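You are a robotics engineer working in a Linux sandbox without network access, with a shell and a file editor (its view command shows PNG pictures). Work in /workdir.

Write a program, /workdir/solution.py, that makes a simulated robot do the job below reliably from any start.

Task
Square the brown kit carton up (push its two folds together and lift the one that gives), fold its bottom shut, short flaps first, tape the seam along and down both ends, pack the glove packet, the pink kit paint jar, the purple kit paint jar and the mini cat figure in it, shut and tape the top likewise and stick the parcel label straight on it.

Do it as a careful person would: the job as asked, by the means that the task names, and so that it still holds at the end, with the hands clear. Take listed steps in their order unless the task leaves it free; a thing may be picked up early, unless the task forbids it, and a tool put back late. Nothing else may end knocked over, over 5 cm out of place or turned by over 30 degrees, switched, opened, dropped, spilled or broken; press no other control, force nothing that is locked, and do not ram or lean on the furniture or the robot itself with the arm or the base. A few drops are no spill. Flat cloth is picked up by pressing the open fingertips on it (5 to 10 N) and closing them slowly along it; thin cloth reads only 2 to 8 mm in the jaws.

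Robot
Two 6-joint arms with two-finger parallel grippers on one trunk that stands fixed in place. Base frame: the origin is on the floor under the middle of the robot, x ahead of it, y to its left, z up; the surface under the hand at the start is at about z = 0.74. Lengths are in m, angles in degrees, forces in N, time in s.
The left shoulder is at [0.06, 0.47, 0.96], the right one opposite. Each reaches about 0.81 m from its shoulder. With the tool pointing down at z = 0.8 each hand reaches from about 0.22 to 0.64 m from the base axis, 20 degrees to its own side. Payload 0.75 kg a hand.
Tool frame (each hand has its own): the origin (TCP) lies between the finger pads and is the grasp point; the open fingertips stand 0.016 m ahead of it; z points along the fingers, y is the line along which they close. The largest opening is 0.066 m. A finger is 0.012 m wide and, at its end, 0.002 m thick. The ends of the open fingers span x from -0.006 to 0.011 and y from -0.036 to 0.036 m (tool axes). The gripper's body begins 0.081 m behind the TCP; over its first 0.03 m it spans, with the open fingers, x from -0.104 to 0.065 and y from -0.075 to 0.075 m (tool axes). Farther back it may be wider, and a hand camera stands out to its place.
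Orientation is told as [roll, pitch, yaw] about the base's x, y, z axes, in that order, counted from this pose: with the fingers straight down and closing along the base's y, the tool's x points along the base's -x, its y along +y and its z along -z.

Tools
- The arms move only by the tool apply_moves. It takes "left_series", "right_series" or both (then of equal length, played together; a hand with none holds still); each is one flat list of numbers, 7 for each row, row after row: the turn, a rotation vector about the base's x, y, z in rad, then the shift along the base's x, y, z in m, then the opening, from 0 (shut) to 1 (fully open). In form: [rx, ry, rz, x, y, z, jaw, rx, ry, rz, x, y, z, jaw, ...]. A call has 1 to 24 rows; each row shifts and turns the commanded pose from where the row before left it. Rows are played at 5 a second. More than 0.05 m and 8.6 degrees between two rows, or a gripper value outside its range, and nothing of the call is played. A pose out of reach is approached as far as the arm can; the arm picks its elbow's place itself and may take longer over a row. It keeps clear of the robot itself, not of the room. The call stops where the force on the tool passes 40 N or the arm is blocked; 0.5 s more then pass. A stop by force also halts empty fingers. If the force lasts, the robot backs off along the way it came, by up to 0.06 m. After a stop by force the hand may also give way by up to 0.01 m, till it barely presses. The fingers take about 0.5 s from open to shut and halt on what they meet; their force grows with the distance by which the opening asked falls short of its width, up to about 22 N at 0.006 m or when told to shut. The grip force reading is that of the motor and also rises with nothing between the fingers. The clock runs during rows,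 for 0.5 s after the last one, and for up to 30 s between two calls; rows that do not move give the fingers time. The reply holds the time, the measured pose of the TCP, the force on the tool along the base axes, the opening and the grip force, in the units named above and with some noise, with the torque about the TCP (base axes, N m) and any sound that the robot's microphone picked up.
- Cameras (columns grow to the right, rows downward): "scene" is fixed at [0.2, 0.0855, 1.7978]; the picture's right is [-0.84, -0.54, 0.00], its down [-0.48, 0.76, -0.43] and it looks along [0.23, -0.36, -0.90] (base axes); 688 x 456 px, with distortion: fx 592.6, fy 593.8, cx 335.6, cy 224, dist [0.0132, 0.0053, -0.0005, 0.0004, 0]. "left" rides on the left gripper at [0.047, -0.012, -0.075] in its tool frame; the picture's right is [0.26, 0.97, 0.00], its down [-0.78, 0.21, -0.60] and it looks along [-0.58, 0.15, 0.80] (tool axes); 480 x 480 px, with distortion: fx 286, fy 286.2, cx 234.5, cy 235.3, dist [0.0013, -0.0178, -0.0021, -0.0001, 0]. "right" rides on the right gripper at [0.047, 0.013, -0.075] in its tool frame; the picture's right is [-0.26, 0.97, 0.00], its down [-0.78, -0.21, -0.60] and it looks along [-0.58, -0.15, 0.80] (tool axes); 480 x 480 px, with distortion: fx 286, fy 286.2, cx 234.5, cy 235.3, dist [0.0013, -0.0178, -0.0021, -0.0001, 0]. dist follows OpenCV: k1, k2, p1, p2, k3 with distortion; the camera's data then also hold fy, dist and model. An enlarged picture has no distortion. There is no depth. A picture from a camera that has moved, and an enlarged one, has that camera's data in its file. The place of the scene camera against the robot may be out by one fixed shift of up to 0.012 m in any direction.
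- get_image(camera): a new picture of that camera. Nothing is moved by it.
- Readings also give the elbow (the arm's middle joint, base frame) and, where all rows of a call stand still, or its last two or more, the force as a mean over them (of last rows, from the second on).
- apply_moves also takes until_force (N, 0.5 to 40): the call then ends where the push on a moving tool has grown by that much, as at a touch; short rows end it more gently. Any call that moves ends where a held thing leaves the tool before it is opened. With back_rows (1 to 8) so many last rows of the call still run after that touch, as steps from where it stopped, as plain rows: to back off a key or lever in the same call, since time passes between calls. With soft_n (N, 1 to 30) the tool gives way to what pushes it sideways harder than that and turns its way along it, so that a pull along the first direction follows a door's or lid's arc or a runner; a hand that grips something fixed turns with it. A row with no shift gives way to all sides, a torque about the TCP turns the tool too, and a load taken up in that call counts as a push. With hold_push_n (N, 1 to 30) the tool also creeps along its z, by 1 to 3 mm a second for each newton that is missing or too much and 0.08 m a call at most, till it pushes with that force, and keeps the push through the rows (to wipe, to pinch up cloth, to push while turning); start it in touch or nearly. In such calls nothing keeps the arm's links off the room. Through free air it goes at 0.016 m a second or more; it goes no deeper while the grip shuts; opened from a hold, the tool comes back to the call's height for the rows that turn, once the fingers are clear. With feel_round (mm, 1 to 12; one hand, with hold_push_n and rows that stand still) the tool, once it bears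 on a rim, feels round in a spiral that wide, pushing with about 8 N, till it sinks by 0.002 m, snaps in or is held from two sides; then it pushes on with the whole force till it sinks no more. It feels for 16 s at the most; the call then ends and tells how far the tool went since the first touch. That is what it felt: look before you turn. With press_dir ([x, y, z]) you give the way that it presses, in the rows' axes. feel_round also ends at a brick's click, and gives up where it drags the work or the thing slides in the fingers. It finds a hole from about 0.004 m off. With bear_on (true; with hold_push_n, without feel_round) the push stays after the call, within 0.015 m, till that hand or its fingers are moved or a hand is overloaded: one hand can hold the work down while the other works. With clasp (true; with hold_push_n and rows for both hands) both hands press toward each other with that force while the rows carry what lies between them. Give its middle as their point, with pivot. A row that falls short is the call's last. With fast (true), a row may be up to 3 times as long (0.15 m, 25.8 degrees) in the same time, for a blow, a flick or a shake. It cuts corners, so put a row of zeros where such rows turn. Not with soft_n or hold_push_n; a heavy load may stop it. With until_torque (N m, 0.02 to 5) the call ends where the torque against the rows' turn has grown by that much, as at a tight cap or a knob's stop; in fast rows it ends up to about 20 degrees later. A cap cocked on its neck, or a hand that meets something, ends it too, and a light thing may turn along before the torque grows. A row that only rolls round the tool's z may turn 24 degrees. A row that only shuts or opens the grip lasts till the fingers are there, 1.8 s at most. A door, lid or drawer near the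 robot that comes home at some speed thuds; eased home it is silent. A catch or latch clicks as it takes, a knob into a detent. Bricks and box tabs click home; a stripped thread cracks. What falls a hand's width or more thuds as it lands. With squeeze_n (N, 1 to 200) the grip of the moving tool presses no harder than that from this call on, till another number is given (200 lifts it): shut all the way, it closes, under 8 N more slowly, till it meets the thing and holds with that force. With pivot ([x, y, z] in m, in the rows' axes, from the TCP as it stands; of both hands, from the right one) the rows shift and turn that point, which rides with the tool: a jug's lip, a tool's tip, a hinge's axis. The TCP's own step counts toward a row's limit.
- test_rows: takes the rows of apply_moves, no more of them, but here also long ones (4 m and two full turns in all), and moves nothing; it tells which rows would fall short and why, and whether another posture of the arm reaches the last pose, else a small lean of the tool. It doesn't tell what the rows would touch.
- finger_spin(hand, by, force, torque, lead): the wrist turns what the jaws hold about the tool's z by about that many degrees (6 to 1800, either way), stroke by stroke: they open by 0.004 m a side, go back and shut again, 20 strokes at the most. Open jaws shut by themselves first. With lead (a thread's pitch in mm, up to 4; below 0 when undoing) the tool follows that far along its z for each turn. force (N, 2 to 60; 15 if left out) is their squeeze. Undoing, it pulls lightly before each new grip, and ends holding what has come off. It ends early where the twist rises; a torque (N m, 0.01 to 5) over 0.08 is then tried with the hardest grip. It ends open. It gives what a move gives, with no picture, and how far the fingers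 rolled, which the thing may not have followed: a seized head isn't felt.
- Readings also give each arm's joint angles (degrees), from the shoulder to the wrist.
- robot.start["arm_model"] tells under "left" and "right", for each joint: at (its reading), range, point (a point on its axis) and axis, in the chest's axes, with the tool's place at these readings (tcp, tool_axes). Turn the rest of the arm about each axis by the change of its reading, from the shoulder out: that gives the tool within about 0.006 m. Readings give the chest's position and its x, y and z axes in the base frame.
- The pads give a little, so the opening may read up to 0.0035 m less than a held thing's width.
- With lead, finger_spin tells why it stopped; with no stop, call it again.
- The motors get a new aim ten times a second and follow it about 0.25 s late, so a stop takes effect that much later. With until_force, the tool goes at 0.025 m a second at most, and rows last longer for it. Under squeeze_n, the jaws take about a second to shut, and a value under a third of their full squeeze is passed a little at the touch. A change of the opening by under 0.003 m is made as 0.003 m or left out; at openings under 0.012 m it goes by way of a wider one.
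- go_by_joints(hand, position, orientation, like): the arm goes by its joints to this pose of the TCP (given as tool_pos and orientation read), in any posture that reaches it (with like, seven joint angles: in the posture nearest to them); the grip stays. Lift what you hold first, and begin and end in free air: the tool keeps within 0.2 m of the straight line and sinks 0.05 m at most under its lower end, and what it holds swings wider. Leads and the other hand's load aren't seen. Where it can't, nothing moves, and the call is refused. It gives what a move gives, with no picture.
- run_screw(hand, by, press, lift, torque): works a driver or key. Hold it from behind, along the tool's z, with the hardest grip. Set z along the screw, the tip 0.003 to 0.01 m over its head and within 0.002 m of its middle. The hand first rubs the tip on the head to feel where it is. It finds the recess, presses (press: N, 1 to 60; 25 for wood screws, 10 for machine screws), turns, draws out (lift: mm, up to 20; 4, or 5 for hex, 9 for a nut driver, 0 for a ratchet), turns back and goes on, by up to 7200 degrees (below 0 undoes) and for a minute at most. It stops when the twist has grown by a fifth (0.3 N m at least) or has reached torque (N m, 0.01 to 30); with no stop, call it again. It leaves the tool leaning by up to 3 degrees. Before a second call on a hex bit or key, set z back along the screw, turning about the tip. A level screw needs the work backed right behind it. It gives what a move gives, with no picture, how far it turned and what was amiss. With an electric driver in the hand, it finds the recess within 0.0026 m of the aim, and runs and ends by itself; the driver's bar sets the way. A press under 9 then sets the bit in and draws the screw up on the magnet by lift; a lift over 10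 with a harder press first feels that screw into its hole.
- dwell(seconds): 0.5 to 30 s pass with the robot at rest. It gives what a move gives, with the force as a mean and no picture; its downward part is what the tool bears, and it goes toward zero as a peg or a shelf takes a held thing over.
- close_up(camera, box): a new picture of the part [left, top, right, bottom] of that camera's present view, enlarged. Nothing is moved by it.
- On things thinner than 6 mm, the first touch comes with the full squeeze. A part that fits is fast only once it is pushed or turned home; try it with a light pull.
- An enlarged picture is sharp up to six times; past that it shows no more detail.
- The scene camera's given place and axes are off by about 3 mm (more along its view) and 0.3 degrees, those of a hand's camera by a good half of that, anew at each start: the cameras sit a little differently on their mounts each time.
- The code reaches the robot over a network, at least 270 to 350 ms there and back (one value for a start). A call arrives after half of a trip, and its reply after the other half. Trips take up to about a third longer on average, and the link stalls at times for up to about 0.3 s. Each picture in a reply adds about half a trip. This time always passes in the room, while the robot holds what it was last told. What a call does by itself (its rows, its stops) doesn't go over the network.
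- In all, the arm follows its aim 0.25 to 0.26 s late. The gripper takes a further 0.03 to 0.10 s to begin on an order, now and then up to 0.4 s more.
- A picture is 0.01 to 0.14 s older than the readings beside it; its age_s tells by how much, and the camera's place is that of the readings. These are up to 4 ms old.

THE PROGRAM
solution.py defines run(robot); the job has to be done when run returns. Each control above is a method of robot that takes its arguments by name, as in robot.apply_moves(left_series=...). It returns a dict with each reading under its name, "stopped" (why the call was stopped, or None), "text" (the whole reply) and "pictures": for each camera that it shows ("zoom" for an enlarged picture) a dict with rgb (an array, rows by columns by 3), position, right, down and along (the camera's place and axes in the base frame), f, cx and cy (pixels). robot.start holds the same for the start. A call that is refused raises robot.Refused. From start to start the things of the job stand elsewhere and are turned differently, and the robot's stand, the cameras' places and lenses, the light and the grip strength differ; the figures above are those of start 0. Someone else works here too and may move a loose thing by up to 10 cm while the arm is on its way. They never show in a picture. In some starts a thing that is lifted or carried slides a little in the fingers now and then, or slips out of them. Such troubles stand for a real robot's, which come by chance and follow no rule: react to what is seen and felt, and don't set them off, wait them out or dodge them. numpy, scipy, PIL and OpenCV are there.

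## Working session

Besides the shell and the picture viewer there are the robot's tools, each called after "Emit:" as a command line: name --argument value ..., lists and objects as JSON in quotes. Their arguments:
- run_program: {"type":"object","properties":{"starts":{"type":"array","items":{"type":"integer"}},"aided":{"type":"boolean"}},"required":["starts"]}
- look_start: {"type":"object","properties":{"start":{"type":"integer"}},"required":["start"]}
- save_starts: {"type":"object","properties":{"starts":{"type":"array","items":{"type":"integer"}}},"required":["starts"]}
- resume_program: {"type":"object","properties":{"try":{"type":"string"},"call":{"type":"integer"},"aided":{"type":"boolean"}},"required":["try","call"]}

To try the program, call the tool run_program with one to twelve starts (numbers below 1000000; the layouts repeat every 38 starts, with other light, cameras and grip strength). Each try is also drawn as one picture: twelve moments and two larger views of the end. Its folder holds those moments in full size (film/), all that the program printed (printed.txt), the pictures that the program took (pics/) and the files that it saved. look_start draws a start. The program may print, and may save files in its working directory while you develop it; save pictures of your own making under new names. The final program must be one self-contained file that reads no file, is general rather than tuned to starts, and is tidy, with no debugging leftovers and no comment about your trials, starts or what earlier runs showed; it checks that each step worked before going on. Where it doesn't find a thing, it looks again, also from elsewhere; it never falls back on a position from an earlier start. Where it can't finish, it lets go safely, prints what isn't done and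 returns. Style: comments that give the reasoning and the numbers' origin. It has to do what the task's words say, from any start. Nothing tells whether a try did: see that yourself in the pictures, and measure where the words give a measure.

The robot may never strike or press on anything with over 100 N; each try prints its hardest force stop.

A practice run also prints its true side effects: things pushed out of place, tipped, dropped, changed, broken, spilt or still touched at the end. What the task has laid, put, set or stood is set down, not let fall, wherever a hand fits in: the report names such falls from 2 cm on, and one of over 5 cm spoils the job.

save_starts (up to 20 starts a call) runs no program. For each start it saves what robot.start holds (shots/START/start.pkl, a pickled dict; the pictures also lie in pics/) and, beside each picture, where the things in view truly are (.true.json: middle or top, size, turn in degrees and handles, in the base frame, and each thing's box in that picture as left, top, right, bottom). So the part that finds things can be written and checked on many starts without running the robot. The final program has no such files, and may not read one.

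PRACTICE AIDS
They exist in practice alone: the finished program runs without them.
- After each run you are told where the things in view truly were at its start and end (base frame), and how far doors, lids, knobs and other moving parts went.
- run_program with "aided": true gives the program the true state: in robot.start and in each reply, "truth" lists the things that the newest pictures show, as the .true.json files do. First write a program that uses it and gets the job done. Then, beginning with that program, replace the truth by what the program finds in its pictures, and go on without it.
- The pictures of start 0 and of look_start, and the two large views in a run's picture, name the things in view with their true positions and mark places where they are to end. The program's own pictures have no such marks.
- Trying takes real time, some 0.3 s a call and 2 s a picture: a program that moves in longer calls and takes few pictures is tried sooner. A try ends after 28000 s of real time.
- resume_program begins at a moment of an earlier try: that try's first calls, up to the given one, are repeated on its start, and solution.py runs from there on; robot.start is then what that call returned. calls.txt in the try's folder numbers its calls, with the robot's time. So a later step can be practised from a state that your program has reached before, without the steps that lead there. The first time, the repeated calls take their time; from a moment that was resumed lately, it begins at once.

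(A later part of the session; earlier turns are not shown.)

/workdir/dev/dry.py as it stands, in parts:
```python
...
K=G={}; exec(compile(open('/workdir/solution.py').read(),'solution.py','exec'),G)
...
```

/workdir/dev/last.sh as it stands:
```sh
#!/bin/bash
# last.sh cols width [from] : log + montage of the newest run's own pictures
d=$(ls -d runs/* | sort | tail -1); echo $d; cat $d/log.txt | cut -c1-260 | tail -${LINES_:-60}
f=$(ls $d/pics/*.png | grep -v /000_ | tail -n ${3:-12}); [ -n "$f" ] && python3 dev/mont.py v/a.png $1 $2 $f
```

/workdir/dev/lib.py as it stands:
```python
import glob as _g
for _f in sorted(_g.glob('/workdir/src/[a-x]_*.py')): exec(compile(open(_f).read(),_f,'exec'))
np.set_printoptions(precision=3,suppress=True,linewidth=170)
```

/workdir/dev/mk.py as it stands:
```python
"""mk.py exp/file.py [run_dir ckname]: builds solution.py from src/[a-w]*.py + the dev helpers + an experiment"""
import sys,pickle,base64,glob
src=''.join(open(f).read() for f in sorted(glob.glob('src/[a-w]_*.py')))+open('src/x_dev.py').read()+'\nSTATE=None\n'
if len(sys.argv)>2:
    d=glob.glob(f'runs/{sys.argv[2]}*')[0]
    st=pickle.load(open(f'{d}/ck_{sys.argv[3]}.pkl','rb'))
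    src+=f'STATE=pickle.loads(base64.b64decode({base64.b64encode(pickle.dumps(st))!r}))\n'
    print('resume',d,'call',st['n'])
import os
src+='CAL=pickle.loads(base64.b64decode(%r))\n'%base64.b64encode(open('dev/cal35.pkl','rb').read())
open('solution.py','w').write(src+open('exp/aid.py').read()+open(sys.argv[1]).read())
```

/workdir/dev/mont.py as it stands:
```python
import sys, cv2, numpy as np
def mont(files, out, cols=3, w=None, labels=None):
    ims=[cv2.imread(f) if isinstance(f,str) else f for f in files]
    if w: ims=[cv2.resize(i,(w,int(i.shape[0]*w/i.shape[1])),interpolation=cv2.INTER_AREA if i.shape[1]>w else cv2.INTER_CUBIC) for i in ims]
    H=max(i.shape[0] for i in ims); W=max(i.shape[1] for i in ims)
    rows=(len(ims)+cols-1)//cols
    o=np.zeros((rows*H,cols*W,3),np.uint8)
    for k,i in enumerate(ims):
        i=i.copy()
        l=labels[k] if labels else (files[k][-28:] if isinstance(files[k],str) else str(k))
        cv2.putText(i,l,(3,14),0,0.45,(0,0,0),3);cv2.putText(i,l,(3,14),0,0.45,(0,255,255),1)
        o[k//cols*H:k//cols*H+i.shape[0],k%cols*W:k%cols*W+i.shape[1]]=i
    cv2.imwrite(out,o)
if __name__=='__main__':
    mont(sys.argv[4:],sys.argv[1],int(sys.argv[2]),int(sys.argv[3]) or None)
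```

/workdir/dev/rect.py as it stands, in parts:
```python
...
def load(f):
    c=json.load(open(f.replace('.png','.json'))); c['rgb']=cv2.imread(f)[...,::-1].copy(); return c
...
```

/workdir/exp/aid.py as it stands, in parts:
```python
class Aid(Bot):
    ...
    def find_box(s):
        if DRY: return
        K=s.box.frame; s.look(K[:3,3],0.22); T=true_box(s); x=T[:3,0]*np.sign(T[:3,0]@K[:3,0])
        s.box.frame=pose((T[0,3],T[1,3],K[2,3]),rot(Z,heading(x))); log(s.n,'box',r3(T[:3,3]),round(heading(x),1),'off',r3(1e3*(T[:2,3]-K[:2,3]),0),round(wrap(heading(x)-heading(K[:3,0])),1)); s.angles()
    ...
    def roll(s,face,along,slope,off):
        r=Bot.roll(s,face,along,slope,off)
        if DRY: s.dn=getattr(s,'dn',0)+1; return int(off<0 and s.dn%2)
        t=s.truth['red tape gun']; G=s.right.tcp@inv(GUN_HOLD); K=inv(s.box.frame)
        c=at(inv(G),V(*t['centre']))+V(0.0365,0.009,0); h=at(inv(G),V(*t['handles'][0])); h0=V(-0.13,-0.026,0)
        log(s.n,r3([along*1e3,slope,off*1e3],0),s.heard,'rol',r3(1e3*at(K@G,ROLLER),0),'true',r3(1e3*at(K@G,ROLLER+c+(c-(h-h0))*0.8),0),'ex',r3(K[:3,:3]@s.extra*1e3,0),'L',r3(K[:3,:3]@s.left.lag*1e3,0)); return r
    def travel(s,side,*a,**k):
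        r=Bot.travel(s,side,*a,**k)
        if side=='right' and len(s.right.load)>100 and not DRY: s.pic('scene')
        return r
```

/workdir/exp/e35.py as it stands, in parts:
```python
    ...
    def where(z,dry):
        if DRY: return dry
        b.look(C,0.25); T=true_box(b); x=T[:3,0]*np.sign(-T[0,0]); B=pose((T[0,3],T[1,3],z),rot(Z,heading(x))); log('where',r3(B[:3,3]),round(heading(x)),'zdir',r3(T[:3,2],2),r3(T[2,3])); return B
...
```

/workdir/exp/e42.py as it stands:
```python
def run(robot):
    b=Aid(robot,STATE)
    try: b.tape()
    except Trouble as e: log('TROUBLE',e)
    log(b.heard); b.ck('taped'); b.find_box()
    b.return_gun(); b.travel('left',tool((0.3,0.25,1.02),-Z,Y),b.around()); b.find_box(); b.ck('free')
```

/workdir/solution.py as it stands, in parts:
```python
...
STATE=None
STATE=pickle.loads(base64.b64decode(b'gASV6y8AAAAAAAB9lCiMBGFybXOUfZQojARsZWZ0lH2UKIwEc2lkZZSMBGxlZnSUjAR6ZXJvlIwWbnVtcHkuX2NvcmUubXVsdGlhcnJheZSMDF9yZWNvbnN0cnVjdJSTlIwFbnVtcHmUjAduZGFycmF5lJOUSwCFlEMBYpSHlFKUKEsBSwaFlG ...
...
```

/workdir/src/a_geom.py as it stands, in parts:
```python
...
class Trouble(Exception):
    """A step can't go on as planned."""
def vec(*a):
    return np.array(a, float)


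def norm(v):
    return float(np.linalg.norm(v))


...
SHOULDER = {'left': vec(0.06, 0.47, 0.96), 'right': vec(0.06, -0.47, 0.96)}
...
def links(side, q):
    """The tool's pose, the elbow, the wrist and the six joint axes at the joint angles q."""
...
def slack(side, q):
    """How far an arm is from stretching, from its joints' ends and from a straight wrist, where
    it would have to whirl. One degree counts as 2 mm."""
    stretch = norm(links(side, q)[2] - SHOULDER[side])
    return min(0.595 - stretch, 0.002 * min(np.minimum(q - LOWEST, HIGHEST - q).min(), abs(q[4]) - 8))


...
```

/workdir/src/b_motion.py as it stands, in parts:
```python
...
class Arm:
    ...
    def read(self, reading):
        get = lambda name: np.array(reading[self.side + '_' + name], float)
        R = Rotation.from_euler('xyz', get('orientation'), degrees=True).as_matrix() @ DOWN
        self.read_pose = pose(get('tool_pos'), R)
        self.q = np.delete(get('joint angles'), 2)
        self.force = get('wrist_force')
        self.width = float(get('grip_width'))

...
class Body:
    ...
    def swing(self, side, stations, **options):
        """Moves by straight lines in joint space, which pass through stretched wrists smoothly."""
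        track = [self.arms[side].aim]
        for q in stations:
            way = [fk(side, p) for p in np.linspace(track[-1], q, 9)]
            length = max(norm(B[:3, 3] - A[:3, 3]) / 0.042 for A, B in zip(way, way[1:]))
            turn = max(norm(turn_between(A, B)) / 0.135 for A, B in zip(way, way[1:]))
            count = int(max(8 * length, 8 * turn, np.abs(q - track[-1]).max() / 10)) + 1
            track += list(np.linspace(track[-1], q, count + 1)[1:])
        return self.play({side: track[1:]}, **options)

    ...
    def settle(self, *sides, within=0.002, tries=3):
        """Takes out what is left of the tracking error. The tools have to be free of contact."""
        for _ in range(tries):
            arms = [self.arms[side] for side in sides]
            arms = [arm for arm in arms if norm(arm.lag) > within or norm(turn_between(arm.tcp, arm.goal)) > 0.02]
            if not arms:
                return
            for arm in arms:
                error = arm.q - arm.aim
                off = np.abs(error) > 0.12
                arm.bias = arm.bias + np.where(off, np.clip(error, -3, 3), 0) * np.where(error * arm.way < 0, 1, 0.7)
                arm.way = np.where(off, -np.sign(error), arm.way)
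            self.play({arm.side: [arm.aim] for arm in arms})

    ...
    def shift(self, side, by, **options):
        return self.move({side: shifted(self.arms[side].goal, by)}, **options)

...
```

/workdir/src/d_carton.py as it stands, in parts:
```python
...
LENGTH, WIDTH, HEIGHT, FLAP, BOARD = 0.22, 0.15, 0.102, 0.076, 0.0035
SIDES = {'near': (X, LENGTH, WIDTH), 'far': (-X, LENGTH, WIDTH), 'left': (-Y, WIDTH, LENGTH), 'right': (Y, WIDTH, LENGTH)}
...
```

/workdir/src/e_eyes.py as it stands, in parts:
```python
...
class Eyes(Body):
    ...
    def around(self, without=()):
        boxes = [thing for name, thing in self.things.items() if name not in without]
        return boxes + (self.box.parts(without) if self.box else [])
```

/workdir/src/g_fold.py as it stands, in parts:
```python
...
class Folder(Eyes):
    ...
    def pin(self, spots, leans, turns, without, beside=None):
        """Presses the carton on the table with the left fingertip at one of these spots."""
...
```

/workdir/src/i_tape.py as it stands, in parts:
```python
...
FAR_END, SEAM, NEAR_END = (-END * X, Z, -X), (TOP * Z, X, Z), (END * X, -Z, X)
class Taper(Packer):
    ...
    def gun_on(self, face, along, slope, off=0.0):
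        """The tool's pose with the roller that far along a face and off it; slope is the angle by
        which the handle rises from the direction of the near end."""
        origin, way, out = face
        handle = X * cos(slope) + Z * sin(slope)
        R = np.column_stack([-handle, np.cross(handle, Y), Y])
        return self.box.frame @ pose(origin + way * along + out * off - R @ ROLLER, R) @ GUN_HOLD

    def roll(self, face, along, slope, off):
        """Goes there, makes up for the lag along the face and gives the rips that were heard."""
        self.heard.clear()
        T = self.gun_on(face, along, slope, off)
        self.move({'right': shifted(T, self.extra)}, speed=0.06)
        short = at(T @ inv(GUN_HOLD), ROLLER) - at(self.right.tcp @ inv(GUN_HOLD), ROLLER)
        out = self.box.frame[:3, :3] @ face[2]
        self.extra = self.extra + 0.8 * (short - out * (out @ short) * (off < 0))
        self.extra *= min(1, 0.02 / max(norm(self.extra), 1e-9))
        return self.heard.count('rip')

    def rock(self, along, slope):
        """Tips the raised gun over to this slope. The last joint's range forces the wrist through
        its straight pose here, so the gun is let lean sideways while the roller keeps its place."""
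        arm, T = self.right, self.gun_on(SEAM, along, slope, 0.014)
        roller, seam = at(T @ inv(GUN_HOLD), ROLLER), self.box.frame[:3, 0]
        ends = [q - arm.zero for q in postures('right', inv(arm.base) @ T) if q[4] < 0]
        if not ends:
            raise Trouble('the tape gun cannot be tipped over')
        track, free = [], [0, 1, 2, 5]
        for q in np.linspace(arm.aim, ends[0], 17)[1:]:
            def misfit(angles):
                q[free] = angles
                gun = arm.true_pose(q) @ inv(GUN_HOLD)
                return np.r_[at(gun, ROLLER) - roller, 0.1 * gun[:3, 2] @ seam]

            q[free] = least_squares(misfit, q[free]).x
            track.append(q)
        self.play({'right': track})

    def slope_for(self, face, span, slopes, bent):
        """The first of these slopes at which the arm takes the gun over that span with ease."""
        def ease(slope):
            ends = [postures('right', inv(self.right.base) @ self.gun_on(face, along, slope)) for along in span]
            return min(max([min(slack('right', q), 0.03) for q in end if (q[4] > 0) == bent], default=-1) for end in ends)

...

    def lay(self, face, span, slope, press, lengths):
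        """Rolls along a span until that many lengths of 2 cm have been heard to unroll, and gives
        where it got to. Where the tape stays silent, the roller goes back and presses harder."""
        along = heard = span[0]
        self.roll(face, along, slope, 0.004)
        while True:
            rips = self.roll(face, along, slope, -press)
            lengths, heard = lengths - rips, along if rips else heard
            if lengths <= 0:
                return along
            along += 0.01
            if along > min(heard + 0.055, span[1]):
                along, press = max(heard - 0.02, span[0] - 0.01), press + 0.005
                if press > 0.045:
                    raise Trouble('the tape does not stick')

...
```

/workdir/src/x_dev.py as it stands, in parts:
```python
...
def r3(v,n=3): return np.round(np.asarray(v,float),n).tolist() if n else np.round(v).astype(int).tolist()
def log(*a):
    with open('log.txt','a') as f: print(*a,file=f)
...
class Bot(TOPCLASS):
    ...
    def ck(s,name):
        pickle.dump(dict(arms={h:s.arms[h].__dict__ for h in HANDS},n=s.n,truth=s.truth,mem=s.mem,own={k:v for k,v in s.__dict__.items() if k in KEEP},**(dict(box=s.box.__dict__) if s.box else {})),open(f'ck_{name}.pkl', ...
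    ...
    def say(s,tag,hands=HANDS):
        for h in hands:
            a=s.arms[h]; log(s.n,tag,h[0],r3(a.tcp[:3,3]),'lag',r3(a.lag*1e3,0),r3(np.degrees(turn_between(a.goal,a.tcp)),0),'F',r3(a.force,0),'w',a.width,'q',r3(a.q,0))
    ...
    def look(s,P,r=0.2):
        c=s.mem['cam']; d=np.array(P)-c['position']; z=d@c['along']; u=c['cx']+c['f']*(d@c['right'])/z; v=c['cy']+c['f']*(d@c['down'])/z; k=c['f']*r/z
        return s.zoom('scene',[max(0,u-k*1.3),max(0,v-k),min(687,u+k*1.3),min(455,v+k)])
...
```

Emit:
resume_program --try "runs/070_start35" --call 554 --aided true

```text
start 35: the program crashed; ended at 1124 s after 69 calls; force stops 3, the hardest at 40 N; side effects: kit carton back top is still touched; kit carton front top is still touched; pk gun is still touched; picture: runs/071_start35/film.png
truly, at the start (base frame, m): brown kit carton middle [0.474, -0.105, 0.742], turned -90.0 degrees; glove packet middle [0.44, 0.348, 0.753], turned 91.0 degrees; brown kit carton inside top [0.429, -0.105, 0.818], turned -90.0 degrees; kit paint jar middle [0.566, 0.042, 0.765], turned 7.0 degrees; kit paint jar middle [0.497, 0.235, 0.765], turned 35.0 degrees; mini cat figure middle [0.352, 0.304, 0.778], turned -99.0 degrees; parcel label middle [0.594, 0.195, 0.815], turned -90.0 degrees; brown kit carton left bottom flap middle [0.389, -0.07, 0.748], turned to 0.0 degrees (shut 90.0, open 0.0); brown kit carton front bottom flap middle [0.385, -0.105, 0.742], turned to 0.0 degrees (shut 90.0, open 0.0); label feeder middle [0.62, 0.195, 0.777], turned -90.0 degrees; brown kit carton back bottom flap middle [0.385, -0.255, 0.751], turned to 0.0 degrees (shut 90.0, open 0.0); brown kit carton left wall middle [0.474, -0.07, 0.748],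 turned to 2.0 degrees (shut 90.0, open 0.0); brown kit carton back wall middle [0.474, -0.255, 0.751], turned to 178.0 degrees (shut 90.0, open 0.0); brown kit carton left top flap middle [0.559, -0.07, 0.748], turned to 0.0 degrees (shut 90.0, open 0.0)
truly, at the end (base frame, m): brown kit carton middle [0.311, -0.179, 0.793], turned 148.0 degrees; glove packet middle [0.295, -0.101, 0.761], turned 58.0 degrees; kit paint jar middle [0.577, 0.111, 0.765], turned 39.0 degrees; mini cat figure middle [0.359, -0.112, 0.782], turned -32.0 degrees; parcel label middle [0.594, 0.195, 0.815], turned -90.0 degrees; brown kit carton back top flap middle [0.368, -0.078, 0.849], turned to 81.3 degrees (shut 90.0, open 0.0); brown kit carton front top flap middle [0.331, -0.147, 0.85], turned to 80.3 degrees (shut 90.0, open 0.0); brown kit carton right top flap middle [0.288, -0.072, 0.84], turned to 90.0 degrees (shut 90.0, open 0.0); brown kit carton left top flap middle [0.411, -0.153, 0.84], turned to 89.5 degrees (shut 90.0, open 0.0); red tape gun middle [0.483, -0.197, 0.937], turned 2.0 degrees; brown kit carton back wall middle [0.388, -0.046, 0.792], turned to 92.5 degrees (shut 90.0, open 0.0); brown kit carton right wall middle [0.255, -0.053, 0.793], turned to 87.5 degrees (shut 90.0, open 0.0); brown kit carton back bottom flap middle [0.368, -0.079, 0.742], turned to 89.7 degrees (shut 90.0, open 0.0); brown kit carton front bottom flap middle [0.331, -0.147, 0.742], turned to 89.7 degrees (shut 90.0, open 0.0); brown kit carton right bottom flap middle [0.288, -0.072, 0.746], turned to 89.7 degrees (shut 90.0, open 0.0); brown kit carton left wall middle [0.444, -0.173, 0.793], turned to 87.5 degrees (shut 90.0, open 0.0)
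truly, parts that move: brown kit carton left bottom flap turns from 90 (shut) to 0 (open) degrees: 0 at the start, 0 to 89.7 on the way, 89.7 at the end; brown kit carton front bottom flap turns from 90 (shut) to 0 (open) degrees: 0 at the start, 0 to 89.8 on the way, 89.7 at the end; brown kit carton back bottom flap turns from 90 (shut) to 0 (open) degrees: 0 at the start, 0 to 89.8 on the way, 89.7 at the end; brown kit carton left wall turns from 90 (shut) to 0 (open) degrees: 2 at the start, 2 to 87.6 on the way, 87.5 at the end; brown kit carton back wall turns from 90 (shut) to 0 (open) degrees: 178 at the start, 92.4 to 178 on the way, 92.5 at the end; brown kit carton left top flap turns from 90 (shut) to 0 (open) degrees: 0 at the start, 0 to 148.1 on the way, 89.5 at the end; brown kit carton right top flap turns from 90 (shut) to 0 (open) degrees: -0.8 at the start, -0.8 to 149.5 on the way, 90 at the end; brown kit carton right wall turns from 90 (shut) to 0 (open) degrees: 87.6 at the start, 87.5 to 87.6 on the way, 87.5 at the end
Traceback (most recent call last):
  File "solution.py", line 1184, in run
    b.return_gun(); b.travel('left',tool((0.3,0.25,1.02),-Z,Y),b.around()); b.find_box(); b.ck('free')
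    ~~~~~~~~~~~~^^
  File "solution.py", line 876, in return_gun
    self.travel('right', shifted(T, 0.07 * Z), self.around())
    ~~~~~~~~~~~^^^^^^^^^^^^^^^^^^^^^^^^^^^^^^^^^^^^^^^^^^^^^^
  File "solution.py", line 1176, in travel
    r=Bot.travel(s,side,*a,**k)
  File "solution.py", line 430, in travel
    stations = self.room(side, boxes, max(arm.width, width or 0)).route(arm.aim, goal)
  File "solution.py", line 279, in route
    raise Trouble(f'the {self.arm.side} hand finds no free way')
<run_path>.Trouble: the right hand finds no free way
```

```bash
cd /workdir; LINES_=100 dev/last.sh 2 600 2
```

```text
runs/071_start35
559 apply_moves !! stopped in row 1 (right hand): the force on the tool passed its limit at 40 N (the readings are from after the stop); the commanded pose is now the measured one []
560 apply_moves !! stopped in row 4 (right hand): the force on the tool passed its limit at 40 N (the readings are from after the stop); the commanded pose is now the measured one []
560 [-35, 132, 4] ['rip'] rol [-131, 1, -72] true [-127, -3, -83] ex [1, 0, 20] L [-2, 3, 19]
561 [-35, 132, -24] [] rol [-115, -4, -5] true [-124, -8, -22] ex [1, 3, -4] L [-1, 4, 20]
562 [-25, 132, -24] ['snap', 'rip'] rol [-114, -3, -11] true [-124, -6, -28] ex [1, 6, -15] L [-1, 4, 21]
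563 [-15, 132, -24] [] rol [-115, 0, -15] true [-124, -6, -32] ex [1, 6, -15] L [-1, 4, 21]
564 [-5, 132, -24] [] rol [-115, 1, -9] true [-124, -3, -25] ex [1, 5, -12] L [-1, 4, 21]
565 [5, 132, -24] [] rol [-116, 1, 5] true [-124, -3, -11] ex [1, 5, -12] L [-2, 4, 21]
566 [15, 132, -24] [] rol [-115, 0, 14] true [-124, -3, -2] ex [1, 5, -11] L [-2, 4, 21]
567 [-45, 132, -29] ['rip', 'snap', 'rip'] rol [-113, -2, -38] true [-124, -4, -55] ex [1, 6, -17] L [-2, 4, 23]
568 [0, 132, 0] [] rol [-131, -1, 6] true [-141, -4, -11] ex [4, 6, -19] L [-2, 4, 23]
569 [45, 124, 0] [] rol [-123, 1, 42] true [-136, -1, 26] ex [2, 5, -16] L [-2, 4, 23]
570 [-120, 100, 25] [] rol [-118, 5, 40] true [-133, 2, 29] ex [1, 1, -16] L [-2, 4, 23]
571 [-120, 100, 4] [] rol [-122, 1, 24] true [-136, -1, 14] ex [2, 1, -20] L [-2, 4, 23]
572 [-120, 100, -13] [] rol [-120, 0, 4] true [-134, -3, -6] ex [2, 1, -20] L [-2, 4, 23]
573 [-110, 100, -13] [] rol [-110, 2, -3] true [-125, -1, -13] ex [2, -1, -20] L [-2, 4, 23]
574 [-100, 100, -13] [] rol [-106, 2, -2] true [-120, 0, -12] ex [7, -2, -19] L [-2, 4, 24]
575 [-90, 100, -13] ['snap', 'rip'] rol [-102, 3, -2] true [-120, -1, -11] ex [13, -3, -15] L [-2, 4, 24]
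576 [-80, 100, -13] [] rol [-91, 3, 0] true [-115, -1, -7] ex [16, -4, -11] L [-2, 4, 24]
577 [-70, 100, -13] [] rol [-83, 2, 4] true [-111, -2, -3] ex [18, -4, -7] L [-2, 4, 24]
578 [-60, 100, -13] [] rol [-72, 2, 7] true [-103, 0, 1] ex [19, -4, -5] L [-1, 7, 24]
579 [-50, 100, -13] [] rol [-62, 3, 9] true [-96, 0, 4] ex [19, -4, -3] L [-1, 7, 24]
580 [-40, 100, -13] [] rol [-50, 2, 11] true [-83, 0, 6] ex [19, -4, -2] L [-1, 7, 24]
581 [-110, 100, -18] [] rol [-94, -5, 15] true [-107, -6, 1] ex [7, -1, -2] L [0, 7, 24]
582 [-100, 100, -18] [] rol [-96, -2, 14] true [-110, -3, 1] ex [3, 1, -2] L [0, 7, 24]
583 [-90, 100, -18] [] rol [-88, 0, 10] true [-102, -1, -4] ex [2, 1, -2] L [0, 7, 25]
584 [-80, 100, -18] [] rol [-80, 1, 10] true [-93, -1, -5] ex [2, 0, -2] L [0, 7, 25]
585 [-70, 100, -18] [] rol [-79, 2, 10] true [-93, 1, -3] ex [9, -1, -2] L [0, 7, 25]
586 [-60, 100, -18] [] rol [-73, 4, 10] true [-91, 2, -3] ex [19, -4, -2] L [0, 7, 25]
587 [-50, 100, -18] [] rol [-58, 3, 7] true [-86, -1, -3] ex [19, -5, -2] L [0, 7, 25]
588 [-40, 100, -18] [] rol [-50, 1, 8] true [-83, 0, -1] ex [20, -4, -1] L [0, 7, 25]
589 [-110, 100, -23] [] rol [-94, -4, 11] true [-103, -5, -9] ex [7, -1, -1] L [0, 7, 25]
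590 [-100, 100, -23] [] rol [-96, -1, 10] true [-105, -2, -8] ex [4, -1, -1] L [0, 7, 25]
591 [-90, 100, -23] [] rol [-88, -1, 7] true [-98, -1, -11] ex [3, 0, -1] L [0, 7, 25]
592 [-80, 100, -23] [] rol [-84, 1, 6] true [-92, 0, -12] ex [6, -1, -1] L [0, 7, 25]
593 [-70, 100, -23] [] rol [-83, 3, 5] true [-92, 1, -12] ex [17, -3, -1] L [0, 7, 25]
594 [-60, 100, -23] [] rol [-68, 3, 5] true [-88, 0, -12] ex [19, -5, -1] L [0, 7, 25]
595 [-50, 100, -23] ['rip'] rol [-57, 1, 5] true [-85, -1, -11] ex [20, -4, -1] L [0, 7, 25]
596 [-40, 100, -23] [] rol [-49, 2, 5] true [-81, 0, -8] ex [19, -5, -1] L [0, 7, 25]
597 [-30, 100, -23] [] rol [-43, 3, 5] true [-78, 0, -7] ex [19, -4, 0] L [-1, 7, 26]
598 [-20, 100, -23] [] rol [-30, 3, 5] true [-67, 1, -7] ex [19, -5, 0] L [-1, 7, 26]
599 [-70, 100, -28] [] rol [-61, -1, 5] true [-76, -2, -16] ex [12, -4, 0] L [-1, 7, 26]
600 [-60, 100, -28] [] rol [-60, 0, 3] true [-76, -2, -18] ex [12, -4, 0] L [-1, 7, 26]
601 [-50, 100, -28] [] rol [-60, 1, 2] true [-76, -2, -18] ex [19, -5, 0] L [-1, 7, 26]
602 [-40, 100, -28] [] rol [-49, 2, 2] true [-71, -1, -17] ex [19, -5, 0] L [-1, 7, 26]
603 [-30, 100, -28] [] rol [-39, 2, 1] true [-68, -1, -16] ex [19, -5, 0] L [-1, 7, 26]
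604 [-20, 100, -28] [] rol [-31, 2, 0] true [-66, 0, -15] ex [19, -5, 0] L [-1, 7, 26]
605 [-70, 100, -33] [] rol [-63, -2, 0] true [-75, -4, -25] ex [14, -3, 0] L [-1, 8, 26]
606 [-60, 100, -33] [] rol [-63, 1, -4] true [-75, -1, -30] ex [16, -4, 0] L [-1, 8, 26]
607 [-50, 100, -33] [] rol [-58, 3, -4] true [-73, -2, -27] ex [19, -5, 0] L [-1, 8, 26]
608 [-40, 100, -33] [] rol [-47, 1, -5] true [-71, -3, -27] ex [19, -5, 0] L [-1, 8, 26]
609 [-30, 100, -33] [] rol [-39, 3, -5] true [-68, -1, -26] ex [19, -5, 0] L [-1, 8, 26]
610 [-20, 100, -33] [] rol [-31, 3, -6] true [-65, -2, -25] ex [19, -5, 0] L [-1, 8, 26]
611 [-70, 100, -38] [] rol [-61, -1, -5] true [-74, -7, -32] ex [12, -4, 0] L [-1, 8, 26]
612 [-60, 100, -38] [] rol [-62, 1, -8] true [-73, -5, -36] ex [14, -5, 0] L [-1, 8, 26]
613 [-50, 100, -38] ['rip'] rol [-59, 2, -7] true [-73, -3, -35] ex [19, -5, 0] L [-1, 8, 26]
614 [-40, 100, -38] [] rol [-46, 1, -8] true [-69, -4, -34] ex [19, -5, 0] L [-1, 8, 26]
615 [-30, 100, -38] [] rol [-39, 2, -10] true [-67, -5, -34] ex [19, -5, 0] L [-1, 8, 26]
616 [-20, 100, -38] [] rol [-30, 3, -11] true [-64, -4, -34] ex [19, -5, 0] L [-1, 8, 26]
617 [-70, 100, -43] [] rol [-62, -2, -10] true [-73, -9, -41] ex [13, -3, 0] L [-1, 8, 26]
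618 [-60, 100, -43] [] rol [-62, 0, -14] true [-73, -7, -45] ex [14, -3, 0] L [-1, 8, 27]
619 [-50, 100, -43] [] rol [-58, 1, -15] true [-72, -6, -47] ex [20, -4, 0] L [-1, 8, 27]
620 [-40, 100, -43] ['snap', 'rip'] rol [-47, 2, -15] true [-68, -7, -45] ex [20, -4, 0] L [-1, 8, 27]
621 [-30, 100, -43] [] rol [-39, 2, -15] true [-66, -7, -43] ex [20, -4, 0] L [-1, 8, 27]
622 [-20, 100, -43] [] rol [-30, 2, -15] true [-65, -5, -42] ex [19, -4, 0] L [-1, 8, 27]
TROUBLE the tape does not stick
[]
CK taped 622
623 box [0.35, -0.113, 0.793] 148.6 off [-43, 22] 1.3
623  bb=89.7 bt=81.3 back=92.5 fb=89.7 ft=80.3 lt=89.5 rb=89.7 rt=90.0 right=87.5 [([0.311, -0.179, 0.793], 148.0, 90)]
```

View /workdir/v/a.png

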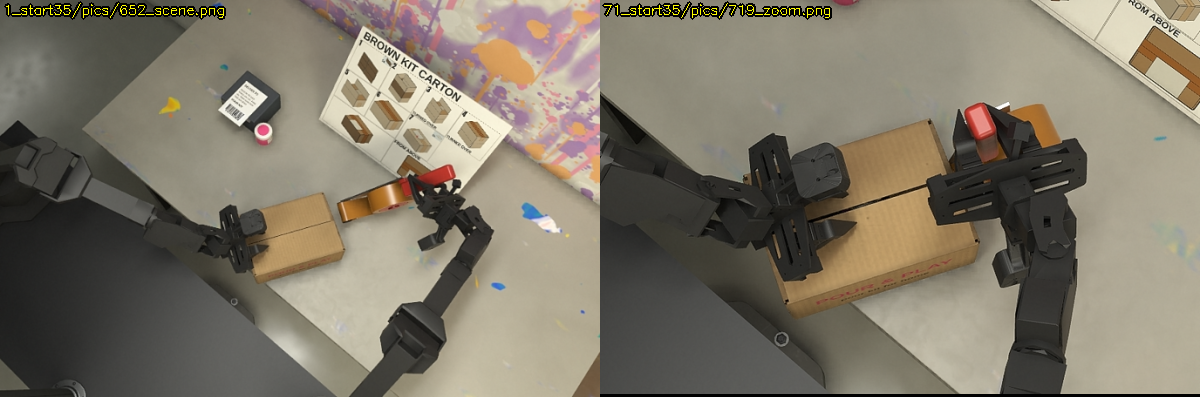

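```bash
cd /workdir; python3 - <<'E'
exec(open('/workdir/dev/lib.py').read())
import glob
for f in sorted(glob.glob('runs/071_start35/shot_*.pkl')):
    d=pickle.load(open(f,'rb')); print(f,d['q']['right'],d['read']['right'][:3,3], norm(links('right',d['q']['right'])[2]-SHOULDER['right']))
st=pickle.load(open('runs/070_start35/ck_held.pkl','rb')); a=st['arms']['right']; print(a['q'],a['aim'],a['bias'],a['sent'][:3,3],a['read_pose'][:3,3])
E
grep -n "" runs/071_start35/calls.txt | sed -n '630,660p' | cut -c1-200
```

```text
runs/071_start35/shot_557.pkl [  0.6  54.9  54.8  72.4  73.8 115.4] [ 0.653 -0.281  0.909] 0.5628277118716059
runs/071_start35/shot_623.pkl [ 26.    4.6 113.1  73.7  31.   87.5] [ 0.455 -0.168  1.009] 0.3822210000967262
[-15.9   1.2 127.8  24.1  26.9 -47.8] [-15.386  -0.985 127.641  18.179  27.877 -42.134] [ 0.623 -2.284 -0.608 -6.49   1.251  5.51 ] [ 0.445 -0.54   0.908] [ 0.441 -0.54   0.893]
```

```bash
cd /workdir; python3 - <<'E'
p='src/b_motion.py'; s=open(p).read()
s=s.replace("""                arm.bias = arm.bias + np.where(off, np.clip(error, -3, 3), 0) * np.where(error * arm.way < 0, 1, 0.7)
""","""                arm.bias = np.clip(arm.bias + off * error * np.where(error * arm.way < 0, 1, 0.7), -2.5, 2.5)
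""")
s=s.replace("""        track = [self.arms[side].aim]
        for q in stations:""","""        track = [self.arms[side].aim]
        self.arms[side].bias = np.zeros(6)  # it holds for one posture only
        for q in stations:""")
open(p,'w').write(s)
p='src/i_tape.py'; s=open(p).read()
s=s.replace("min(slack('right', q), 0.03) for q in end","min(slack('right', q), 0.05) for q in end")
open(p,'w').write(s)
p='exp/aid.py'; s=open(p).read()
s=s.replace("s.heard,","re.findall('heard:.*',s.last['text']),")
s=s.replace(",'L',r3(K[:3,:3]@s.left.lag*1e3,0)); return r",",'lag',r3(K[:3,:3]@s.right.lag*1e3,0)); return r")
open(p,'w').write(s)
E
cat > exp/e43.py <<'E'
def run(robot):
    b=Aid(robot,STATE); b.extra=np.zeros(3); C=b.box.frame[:3,3]
    sl=b.slope_for(FAR_END,(-0.04,0.03),(140,132,124,116),True)
    b.travel('right',b.gun_on(FAR_END,-0.02,sl,0.02),b.around()); b.settle('right'); b.say('at',['right']); log(b.right.bias)
    b.roll(FAR_END,-0.02,sl,0); 
    for a in (-20,-20,-15,-10,-5,0,5,10,15): b.roll(FAR_END,a/1e3,sl,-0.024)
    b.ck('wall')
    b.roll(FAR_END,0.015,sl,0); b.roll(FAR_END,0.055,sl-8,0); b.roll(SEAM,-0.1,100,0.03); b.roll(SEAM,-0.1,100,0.012)
    for a in (-100,-100,-93,-86,-79,-72,-65,-58,-51,-44,-37,-30,-40,-50,-60,-70,-60,-50,-40,-30,-20): b.roll(SEAM,a/1e3,100,-0.013)
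    b.roll(SEAM,-0.02,100,0.03); b.roll(SEAM,-0.04,100,0.06);  b.roll(SEAM,-0.04,100,0.1); b.roll(SEAM,-0.04,100,0.14)
    b.shift('right',-0.15*Y); b.find_box(); b.look(C,0.12)
E
python3 dev/mk.py exp/e43.py 070 held && python3 dev/dry.py 35
```

```text
resume runs/070_start35 call 554
dry ok 43 calls 97 rows 0 bad
```

Emit:
resume_program --try "runs/070_start35" --call 554 --aided true

```text
start 35: the program ran to its end; ended at 1092 s after 48 calls; force stops 0; side effects: kit carton back top is still touched; kit carton front top is still touched; pk gun is still touched; picture: runs/072_start35/film.png
truly, at the start (base frame, m): brown kit carton middle [0.474, -0.105, 0.742], turned -90.0 degrees; glove packet middle [0.44, 0.348, 0.753], turned 91.0 degrees; brown kit carton inside top [0.429, -0.105, 0.818], turned -90.0 degrees; kit paint jar middle [0.566, 0.042, 0.765], turned 7.0 degrees; kit paint jar middle [0.497, 0.235, 0.765], turned 35.0 degrees; mini cat figure middle [0.352, 0.304, 0.778], turned -99.0 degrees; parcel label middle [0.594, 0.195, 0.815], turned -90.0 degrees; brown kit carton left bottom flap middle [0.389, -0.07, 0.748], turned to 0.0 degrees (shut 90.0, open 0.0); brown kit carton front bottom flap middle [0.385, -0.105, 0.742], turned to 0.0 degrees (shut 90.0, open 0.0); label feeder middle [0.62, 0.195, 0.777], turned -90.0 degrees; brown kit carton back bottom flap middle [0.385, -0.255, 0.751], turned to 0.0 degrees (shut 90.0, open 0.0); brown kit carton left wall middle [0.474, -0.07, 0.748], turned to 2.0 degrees (shut 90.0, open 0.0); brown kit carton back wall middle [0.474, -0.255, 0.751], turned to 178.0 degrees (shut 90.0, open 0.0); brown kit carton left top flap middle [0.559, -0.07, 0.748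], turned to 0.0 degrees (shut 90.0, open 0.0)
truly, at the end (base frame, m): brown kit carton middle [0.339, -0.202, 0.793], turned 142.0 degrees; kit paint jar middle [0.577, 0.111, 0.765], turned 39.0 degrees; mini cat figure middle [0.393, -0.139, 0.782], turned -38.0 degrees; parcel label middle [0.594, 0.195, 0.815], turned -90.0 degrees; brown kit carton right top flap middle [0.327, -0.093, 0.839], turned to 90.1 degrees (shut 90.0, open 0.0); brown kit carton back top flap middle [0.405, -0.107, 0.843], turned to 90.3 degrees (shut 90.0, open 0.0); brown kit carton front top flap middle [0.362, -0.172, 0.843], turned to 90.3 degrees (shut 90.0, open 0.0); brown kit carton right wall middle [0.296, -0.071, 0.793], turned to 87.6 degrees (shut 90.0, open 0.0); red tape gun middle [0.486, -0.344, 1.11], turned 146.0 degrees; brown kit carton back wall middle [0.429, -0.077, 0.792], turned to 92.4 degrees (shut 90.0, open 0.0); brown kit carton left top flap middle [0.441, -0.186, 0.839], turned to 90.1 degrees (shut 90.0, open 0.0); brown kit carton back bottom flap middle [0.405, -0.107, 0.742], turned to 89.8 degrees (shut 90.0, open 0.0); brown kit carton left bottom flap middle [0.441, -0.186, 0.746], turned to 89.7 degrees (shut 90.0, open 0.0); brown kit carton left wall middle [0.472, -0.208, 0.793], turned to 87.6 degrees (shut 90.0, open 0.0); label feeder middle [0.62, 0.195, 0.777], turned -90.0 degrees
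truly, parts that move: brown kit carton left bottom flap turns from 90 (shut) to 0 (open) degrees: 0 at the start, 0 to 89.7 on the way, 89.7 at the end; brown kit carton front bottom flap turns from 90 (shut) to 0 (open) degrees: 0 at the start, 0 to 0 on the way, 0 at the end; brown kit carton back bottom flap turns from 90 (shut) to 0 (open) degrees: 0 at the start, 0 to 89.8 on the way, 89.8 at the end; brown kit carton left wall turns from 90 (shut) to 0 (open) degrees: 2 at the start, 2 to 87.6 on the way, 87.6 at the end; brown kit carton back wall turns from 90 (shut) to 0 (open) degrees: 178 at the start, 92.4 to 178 on the way, 92.4 at the end; brown kit carton left top flap turns from 90 (shut) to 0 (open) degrees: 0 at the start, 0 to 90.1 on the way, 90.1 at the end; brown kit carton right top flap turns from 90 (shut) to 0 (open) degrees: 90 at the start, 90 to 90.1 on the way, 90.1 at the end; brown kit carton back top flap turns from 90 (shut) to 0 (open) degrees: 86.8 at the start, 86.8 to 90.3 on the way, 90.3 at the end
```

```bash
cd /workdir; LINES_=100 dev/last.sh 2 600 2
```

```text
runs/072_start35
560 at r [0.634, -0.281, 0.968] lag [0, -1, 5] [0, -1, 0] F [4, 1, -3] w 0.0216 q [3, 42, 66, 66, 69, 114]
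[-0.08917988  2.07581677 -2.5        -1.76286341  1.2560063   1.47769898]
561 [-20, 124, 0] [] rol [-131, 0, -21] true [-127, -4, -30] ex [4, 0, 1] lag [-3, 1, 2]
562 [-20, 124, -24] ['heard: rip'] rol [-110, 1, -20] true [-123, -5, -36] ex [4, -1, 0] lag [-7, 4, 5]
563 [-20, 124, -24] [] rol [-109, 1, -20] true [-122, -5, -36] ex [4, -1, 0] lag [-6, 4, 6]
564 [-15, 124, -24] [] rol [-109, -1, -17] true [-123, -7, -32] ex [4, -1, 2] lag [-6, 3, 4]
565 [-10, 124, -24] [] rol [-109, 0, -9] true [-121, -5, -25] ex [4, 0, 1] lag [-6, 2, 5]
566 [-5, 124, -24] [] rol [-109, 0, -5] true [-122, -5, -21] ex [4, -1, 1] lag [-5, 3, 5]
567 [0, 124, -24] ['heard: rip'] rol [-109, 0, -1] true [-122, -5, -17] ex [4, -1, 2] lag [-5, 3, 4]
568 [5, 124, -24] [] rol [-109, 0, 5] true [-122, -4, -11] ex [4, -1, 2] lag [-6, 3, 4]
569 [10, 124, -24] [] rol [-109, 0, 9] true [-122, -5, -8] ex [4, -1, 3] lag [-5, 3, 3]
570 [15, 124, -24] ['heard: rip'] rol [-109, 0, 15] true [-122, -5, -2] ex [4, -1, 3] lag [-5, 3, 4]
CK wall 570
571 [15, 124, 0] [] rol [-124, -1, 27] true [-134, -6, 10] ex [3, 0, -7] lag [-1, 2, 11]
572 [55, 116, 0] [] rol [-120, -1, 50] true [-134, -7, 37] ex [-1, 0, -3] lag [1, -1, 2]
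573 [-100, 100, 30] [] rol [-98, 5, 43] true [-114, 0, 32] ex [-2, -4, -1] lag [2, 3, 0]
574 [-100, 100, 12] [] rol [-100, 0, 33] true [-114, -6, 22] ex [-2, -4, -5] lag [3, 4, 6]
575 [-100, 100, -13] [] rol [-105, 1, 3] true [-120, -5, -9] ex [2, -5, -5] lag [1, 4, 6]
576 [-100, 100, -13] [] rol [-105, 2, 0] true [-118, -5, -13] ex [6, -6, -5] lag [-2, 5, 3]
577 [-93, 100, -13] ['heard: rip'] rol [-102, 3, -3] true [-119, -3, -13] ex [13, -9, -5] lag [-8, 9, 2]
578 [-86, 100, -13] [] rol [-95, 2, -4] true [-116, -5, -13] ex [17, -9, -4] lag [-12, 10, 2]
579 [-79, 100, -13] [] rol [-87, 3, -3] true [-113, -3, -12] ex [18, -8, -3] lag [-13, 11, 3]
580 [-72, 100, -13] [] rol [-80, 3, -2] true [-111, -2, -8] ex [18, -8, -2] lag [-13, 10, 3]
581 [-65, 100, -13] [] rol [-75, 4, -1] true [-109, -1, -7] ex [18, -7, -2] lag [-13, 10, 3]
582 [-58, 100, -13] [] rol [-71, 4, -2] true [-109, 0, -5] ex [19, -7, -1] lag [-15, 10, 3]
583 [-51, 100, -13] [] rol [-68, 6, -1] true [-107, 2, -5] ex [19, -7, -1] lag [-18, 11, 3]
584 [-44, 100, -13] [] rol [-66, 7, -2] true [-105, 1, -4] ex [19, -6, 0] lag [-21, 12, 3]
585 [-37, 100, -13] ['heard: rip'] rol [-61, 7, 0] true [-102, 4, -3] ex [19, -6, 0] lag [-22, 12, 4]
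586 [-30, 100, -13] [] rol [-56, 8, -1] true [-100, 5, -2] ex [19, -6, 0] lag [-22, 13, 4]
587 [-40, 100, -13] [] rol [-56, 9, 1] true [-100, 5, -1] ex [18, -8, 0] lag [-14, 13, 5]
588 [-50, 100, -13] [] rol [-60, 4, 3] true [-102, 3, -1] ex [19, -8, 0] lag [-11, 11, 6]
589 [-60, 100, -13] [] rol [-64, 3, 3] true [-105, 3, -3] ex [18, -8, 0] lag [-8, 9, 5]
590 [-70, 100, -13] [] rol [-67, 1, 5] true [-106, 1, -4] ex [16, -9, 0] lag [-6, 8, 6]
591 [-60, 100, -13] ['heard: rip'] rol [-67, 2, 1] true [-106, 3, -6] ex [18, -9, 0] lag [-12, 10, 3]
592 [-50, 100, -13] [] rol [-67, 3, 1] true [-105, 5, -6] ex [19, -7, 0] lag [-17, 11, 4]
593 [-40, 100, -13] [] rol [-63, 8, 0] true [-103, 9, -6] ex [19, -7, 0] lag [-21, 13, 4]
594 [-30, 100, -13] ['heard: rip'] rol [-58, 9, 0] true [-101, 10, -3] ex [19, -6, 0] lag [-23, 13, 4]
595 [-20, 100, -13] [] rol [-49, 9, -1] true [-97, 11, -3] ex [19, -6, 0] lag [-23, 14, 4]
596 [-20, 100, 30] ['heard: rip, snap'] rol [1, 0, 48] true [7, 6, 28] ex [3, -6, -2] lag [2, 5, 3]
597 [-40, 100, 60] [] rol [-37, 0, 77] true [-31, 6, 55] ex [1, -6, -3] lag [1, 6, 4]
598 [-40, 100, 100] [] rol [-37, 0, 113] true [-31, 5, 92] ex [-2, -6, -1] lag [2, 4, 0]
599 [-40, 100, 140] [] rol [-39, -1, 159] true [-34, 5, 138] ex [-3, -5, -4] lag [3, 5, 5]
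601 box [0.384, -0.14, 0.793] 142.8 off [-9, -5] -4.5
601  bt=90.3 back=92.4 ft=90.3 lt=90.1 left=87.6 rt=90.1 right=87.6 [([0.339, -0.202, 0.793], 142.0, 90)]
```

View /workdir/v/a.png

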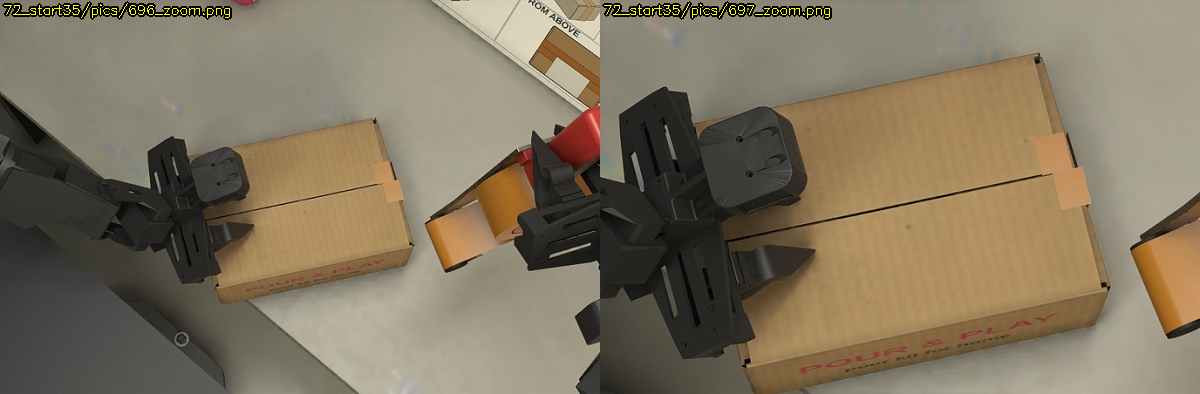

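```bash
cd /workdir; python3 - <<'E'
p='src/i_tape.py'; s=open(p).read()
a=s.index('    def lay(')
s=s[:a]+'''    def lay(self, face, span, slope, press, least):
        """Rolls along a span and listens: the tape rips once for each 2 cm that stick, and snaps
        where some were left out. Then, or if it stays silent, the roller goes back and presses harder."""
        good, rips = span[0], 0
        for more in (0, 0.004, 0.008, 0.012, 0.016):
            start = max(good - 0.02, span[0])
            self.roll(face, start, slope, press + 0.028)
            rips += 'rip' in self.roll(face, start, slope, press - more)
            for along in np.linspace(start, span[1], int((span[1] - start) / 0.01) + 2)[1:]:
                sounds = self.roll(face, along, slope, press - more)
                if 'snap' in sounds or along > good + 0.05:
                    break
                if 'rip' in sounds:
                    good, rips = along, rips + sounds.count('rip')
            else:
                if rips >= least:
                    return
                good = span[0]
            self.roll(face, along, slope, press + 0.028)
        raise Trouble('the tape does not stick')

    def tape(self):
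        """One strip: up the far end, along the seam and down the near end. The gun has 6 degrees of
        play in the jaws; its weight and the push take that up, and the spans allow for it."""
        self.extra = np.zeros(3)
        slope = self.slope_for(FAR_END, (-0.02, 0.05), (140, 132, 124, 116), True)
        self.travel('right', self.gun_on(FAR_END, -0.02, slope, 0.02), self.around())
        self.settle('right')
        self.lay(FAR_END, (-0.02, 0.02), slope, -0.024, 3)
        self.roll(FAR_END, 0.055, slope - 8, -0.01)
        slope = self.slope_for(SEAM, (-0.09, 0), (100, 108), True)
        self.lay(SEAM, (-0.078, 0), slope, -0.006, 3)
        # The tape now holds the flaps, so the left hand can leave the seam to the gun.
        self.roll(SEAM, -0.005, slope, 0.022)
        slope, last = (self.slope_for(face, span, slopes, False) for face, span, slopes in
                       ((SEAM, (0, 0.13), (45, 38, 52)), (NEAR_END, (-0.03, 0.03), (22, 29, 36))))
        self.shift('left', 0.05 * Z)
        self.pin([vec(x, -0.058, BOARD) for x in (0.03, 0.06)], (20, 35, 45), range(0, 360, 45), SIDES,
                 [self.gun_on(SEAM, x, slope) for x in (0, 0.06, 0.12)] + [self.gun_on(NEAR_END, 0.02, last)])
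        self.rock(-0.005, slope)
        self.lay(SEAM, (-0.005, 0.125), slope, -0.013, 5)
        self.roll(SEAM, 0.125, slope, 0.015)
        self.roll(NEAR_END, -0.04, last, 0.004)
        self.lay(NEAR_END, (-0.012, 0.026), last, -0.024, 2)
        # The blade cuts once the roller is 9 cm from the last place where the tape sticks.
        self.roll(NEAR_END, 0.0, last, 0.02)
        self.roll(NEAR_END, -0.1, last + 10, 0.025)
        self.shift('left', 0.06 * Z)
'''
s=s.replace("return self.heard.count('rip')","return list(self.heard)").replace("gives the rips that were heard","gives the sounds that were heard").replace("self.gun_on(SEAM, along, slope, 0.014)","self.gun_on(SEAM, along, slope, 0.02)")
s=s.replace("(out @ short) * (off < 0))","(out @ short) * (off < 0.01))")
open(p,'w').write(s)
p='exp/aid.py'; s=open(p).read()
s=s.replace("return int(off<0 and s.dn%2)","return ['rip']")
open(p,'w').write(s)
E
sed -i 's/b.return_gun(); b.travel/b.look(b.box.frame[:3,3],0.13); b.return_gun(); b.travel/' exp/e42.py; python3 dev/mk.py exp/e42.py 070 held && python3 dev/dry.py 35 | tail -1
```

```text
resume runs/070_start35 call 554
dry ok 75 calls 252 rows 8 bad
```

Emit:
resume_program --try "runs/070_start35" --call 554 --aided true

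```text
start 35: the program ran to its end; ended at 1111 s after 56 calls; force stops 0; side effects: none; picture: runs/073_start35/film.png
truly, at the start (base frame, m): brown kit carton middle [0.474, -0.105, 0.742], turned -90.0 degrees; glove packet middle [0.44, 0.348, 0.753], turned 91.0 degrees; brown kit carton inside top [0.429, -0.105, 0.818], turned -90.0 degrees; kit paint jar middle [0.566, 0.042, 0.765], turned 7.0 degrees; kit paint jar middle [0.497, 0.235, 0.765], turned 35.0 degrees; mini cat figure middle [0.352, 0.304, 0.778], turned -99.0 degrees; parcel label middle [0.594, 0.195, 0.815], turned -90.0 degrees; brown kit carton left bottom flap middle [0.389, -0.07, 0.748], turned to 0.0 degrees (shut 90.0, open 0.0); brown kit carton front bottom flap middle [0.385, -0.105, 0.742], turned to 0.0 degrees (shut 90.0, open 0.0); label feeder middle [0.62, 0.195, 0.777], turned -90.0 degrees; brown kit carton back bottom flap middle [0.385, -0.255, 0.751], turned to 0.0 degrees (shut 90.0, open 0.0); brown kit carton left wall middle [0.474, -0.07, 0.748], turned to 2.0 degrees (shut 90.0, open 0.0); brown kit carton back wall middle [0.474, -0.255, 0.751], turned to 178.0 degrees (shut 90.0, open 0.0); brown kit carton left top flap middle [0.559, -0.07, 0.748], turned to 0.0 degrees (shut 90.0, open 0.0)
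truly, at the end (base frame, m): brown kit carton middle [0.357, -0.121, 0.793], turned 132.0 degrees; glove packet middle [0.362, -0.042, 0.76], turned 43.0 degrees; kit paint jar middle [0.577, 0.111, 0.765], turned 39.0 degrees; kit paint jar middle [0.443, -0.032, 0.768], turned 84.0 degrees; mini cat figure middle [0.421, -0.069, 0.782], turned -48.0 degrees; parcel label middle [0.594, 0.195, 0.815], turned -90.0 degrees; red tape gun middle [0.507, -0.529, 0.769], turned 8.0 degrees; brown kit carton right top flap middle [0.364, -0.012, 0.839], turned to 90.0 degrees (shut 90.0, open 0.0); brown kit carton right wall middle [0.337, 0.016, 0.793], turned to 87.6 degrees (shut 90.0, open 0.0); brown kit carton back top flap middle [0.447, -0.033, 0.869], turned to 46.9 degrees (shut 90.0, open 0.0); brown kit carton right bottom flap middle [0.364, -0.012, 0.746], turned to 89.7 degrees (shut 90.0, open 0.0); brown kit carton back wall middle [0.467, -0.014, 0.792], turned to 92.4 degrees (shut 90.0, open 0.0); brown kit carton front top flap middle [0.379, -0.102, 0.868], turned to 49.4 degrees (shut 90.0, open 0.0); label feeder middle [0.62, 0.195, 0.777], turned -90.0 degrees; brown kit carton left wall middle [0.487, -0.151, 0.793], turned to 87.6 degrees (shut 90.0, open 0.0); brown kit carton back bottom flap middle [0.438, -0.04, 0.742], turned to 89.8 degrees (shut 90.0, open 0.0)
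truly, parts that move: brown kit carton left bottom flap turns from 90 (shut) to 0 (open) degrees: 0 at the start, 0 to 0 on the way, 0 at the end; brown kit carton front bottom flap turns from 90 (shut) to 0 (open) degrees: 0 at the start, 0 to 0 on the way, 0 at the end; brown kit carton back bottom flap turns from 90 (shut) to 0 (open) degrees: 0 at the start, 0 to 89.8 on the way, 89.8 at the end; brown kit carton left wall turns from 90 (shut) to 0 (open) degrees: 2 at the start, 2 to 87.6 on the way, 87.6 at the end; brown kit carton back wall turns from 90 (shut) to 0 (open) degrees: 178 at the start, 92.4 to 178 on the way, 92.4 at the end; brown kit carton left top flap turns from 90 (shut) to 0 (open) degrees: 0 at the start, 0 to 90 on the way, 89.1 at the end; brown kit carton right top flap turns from 90 (shut) to 0 (open) degrees: 90 at the start, 90 to 90 on the way, 90 at the end; brown kit carton back top flap turns from 90 (shut) to 0 (open) degrees: 86.8 at the start, 46.9 to 90.3 on the way, 46.9 at the end
```

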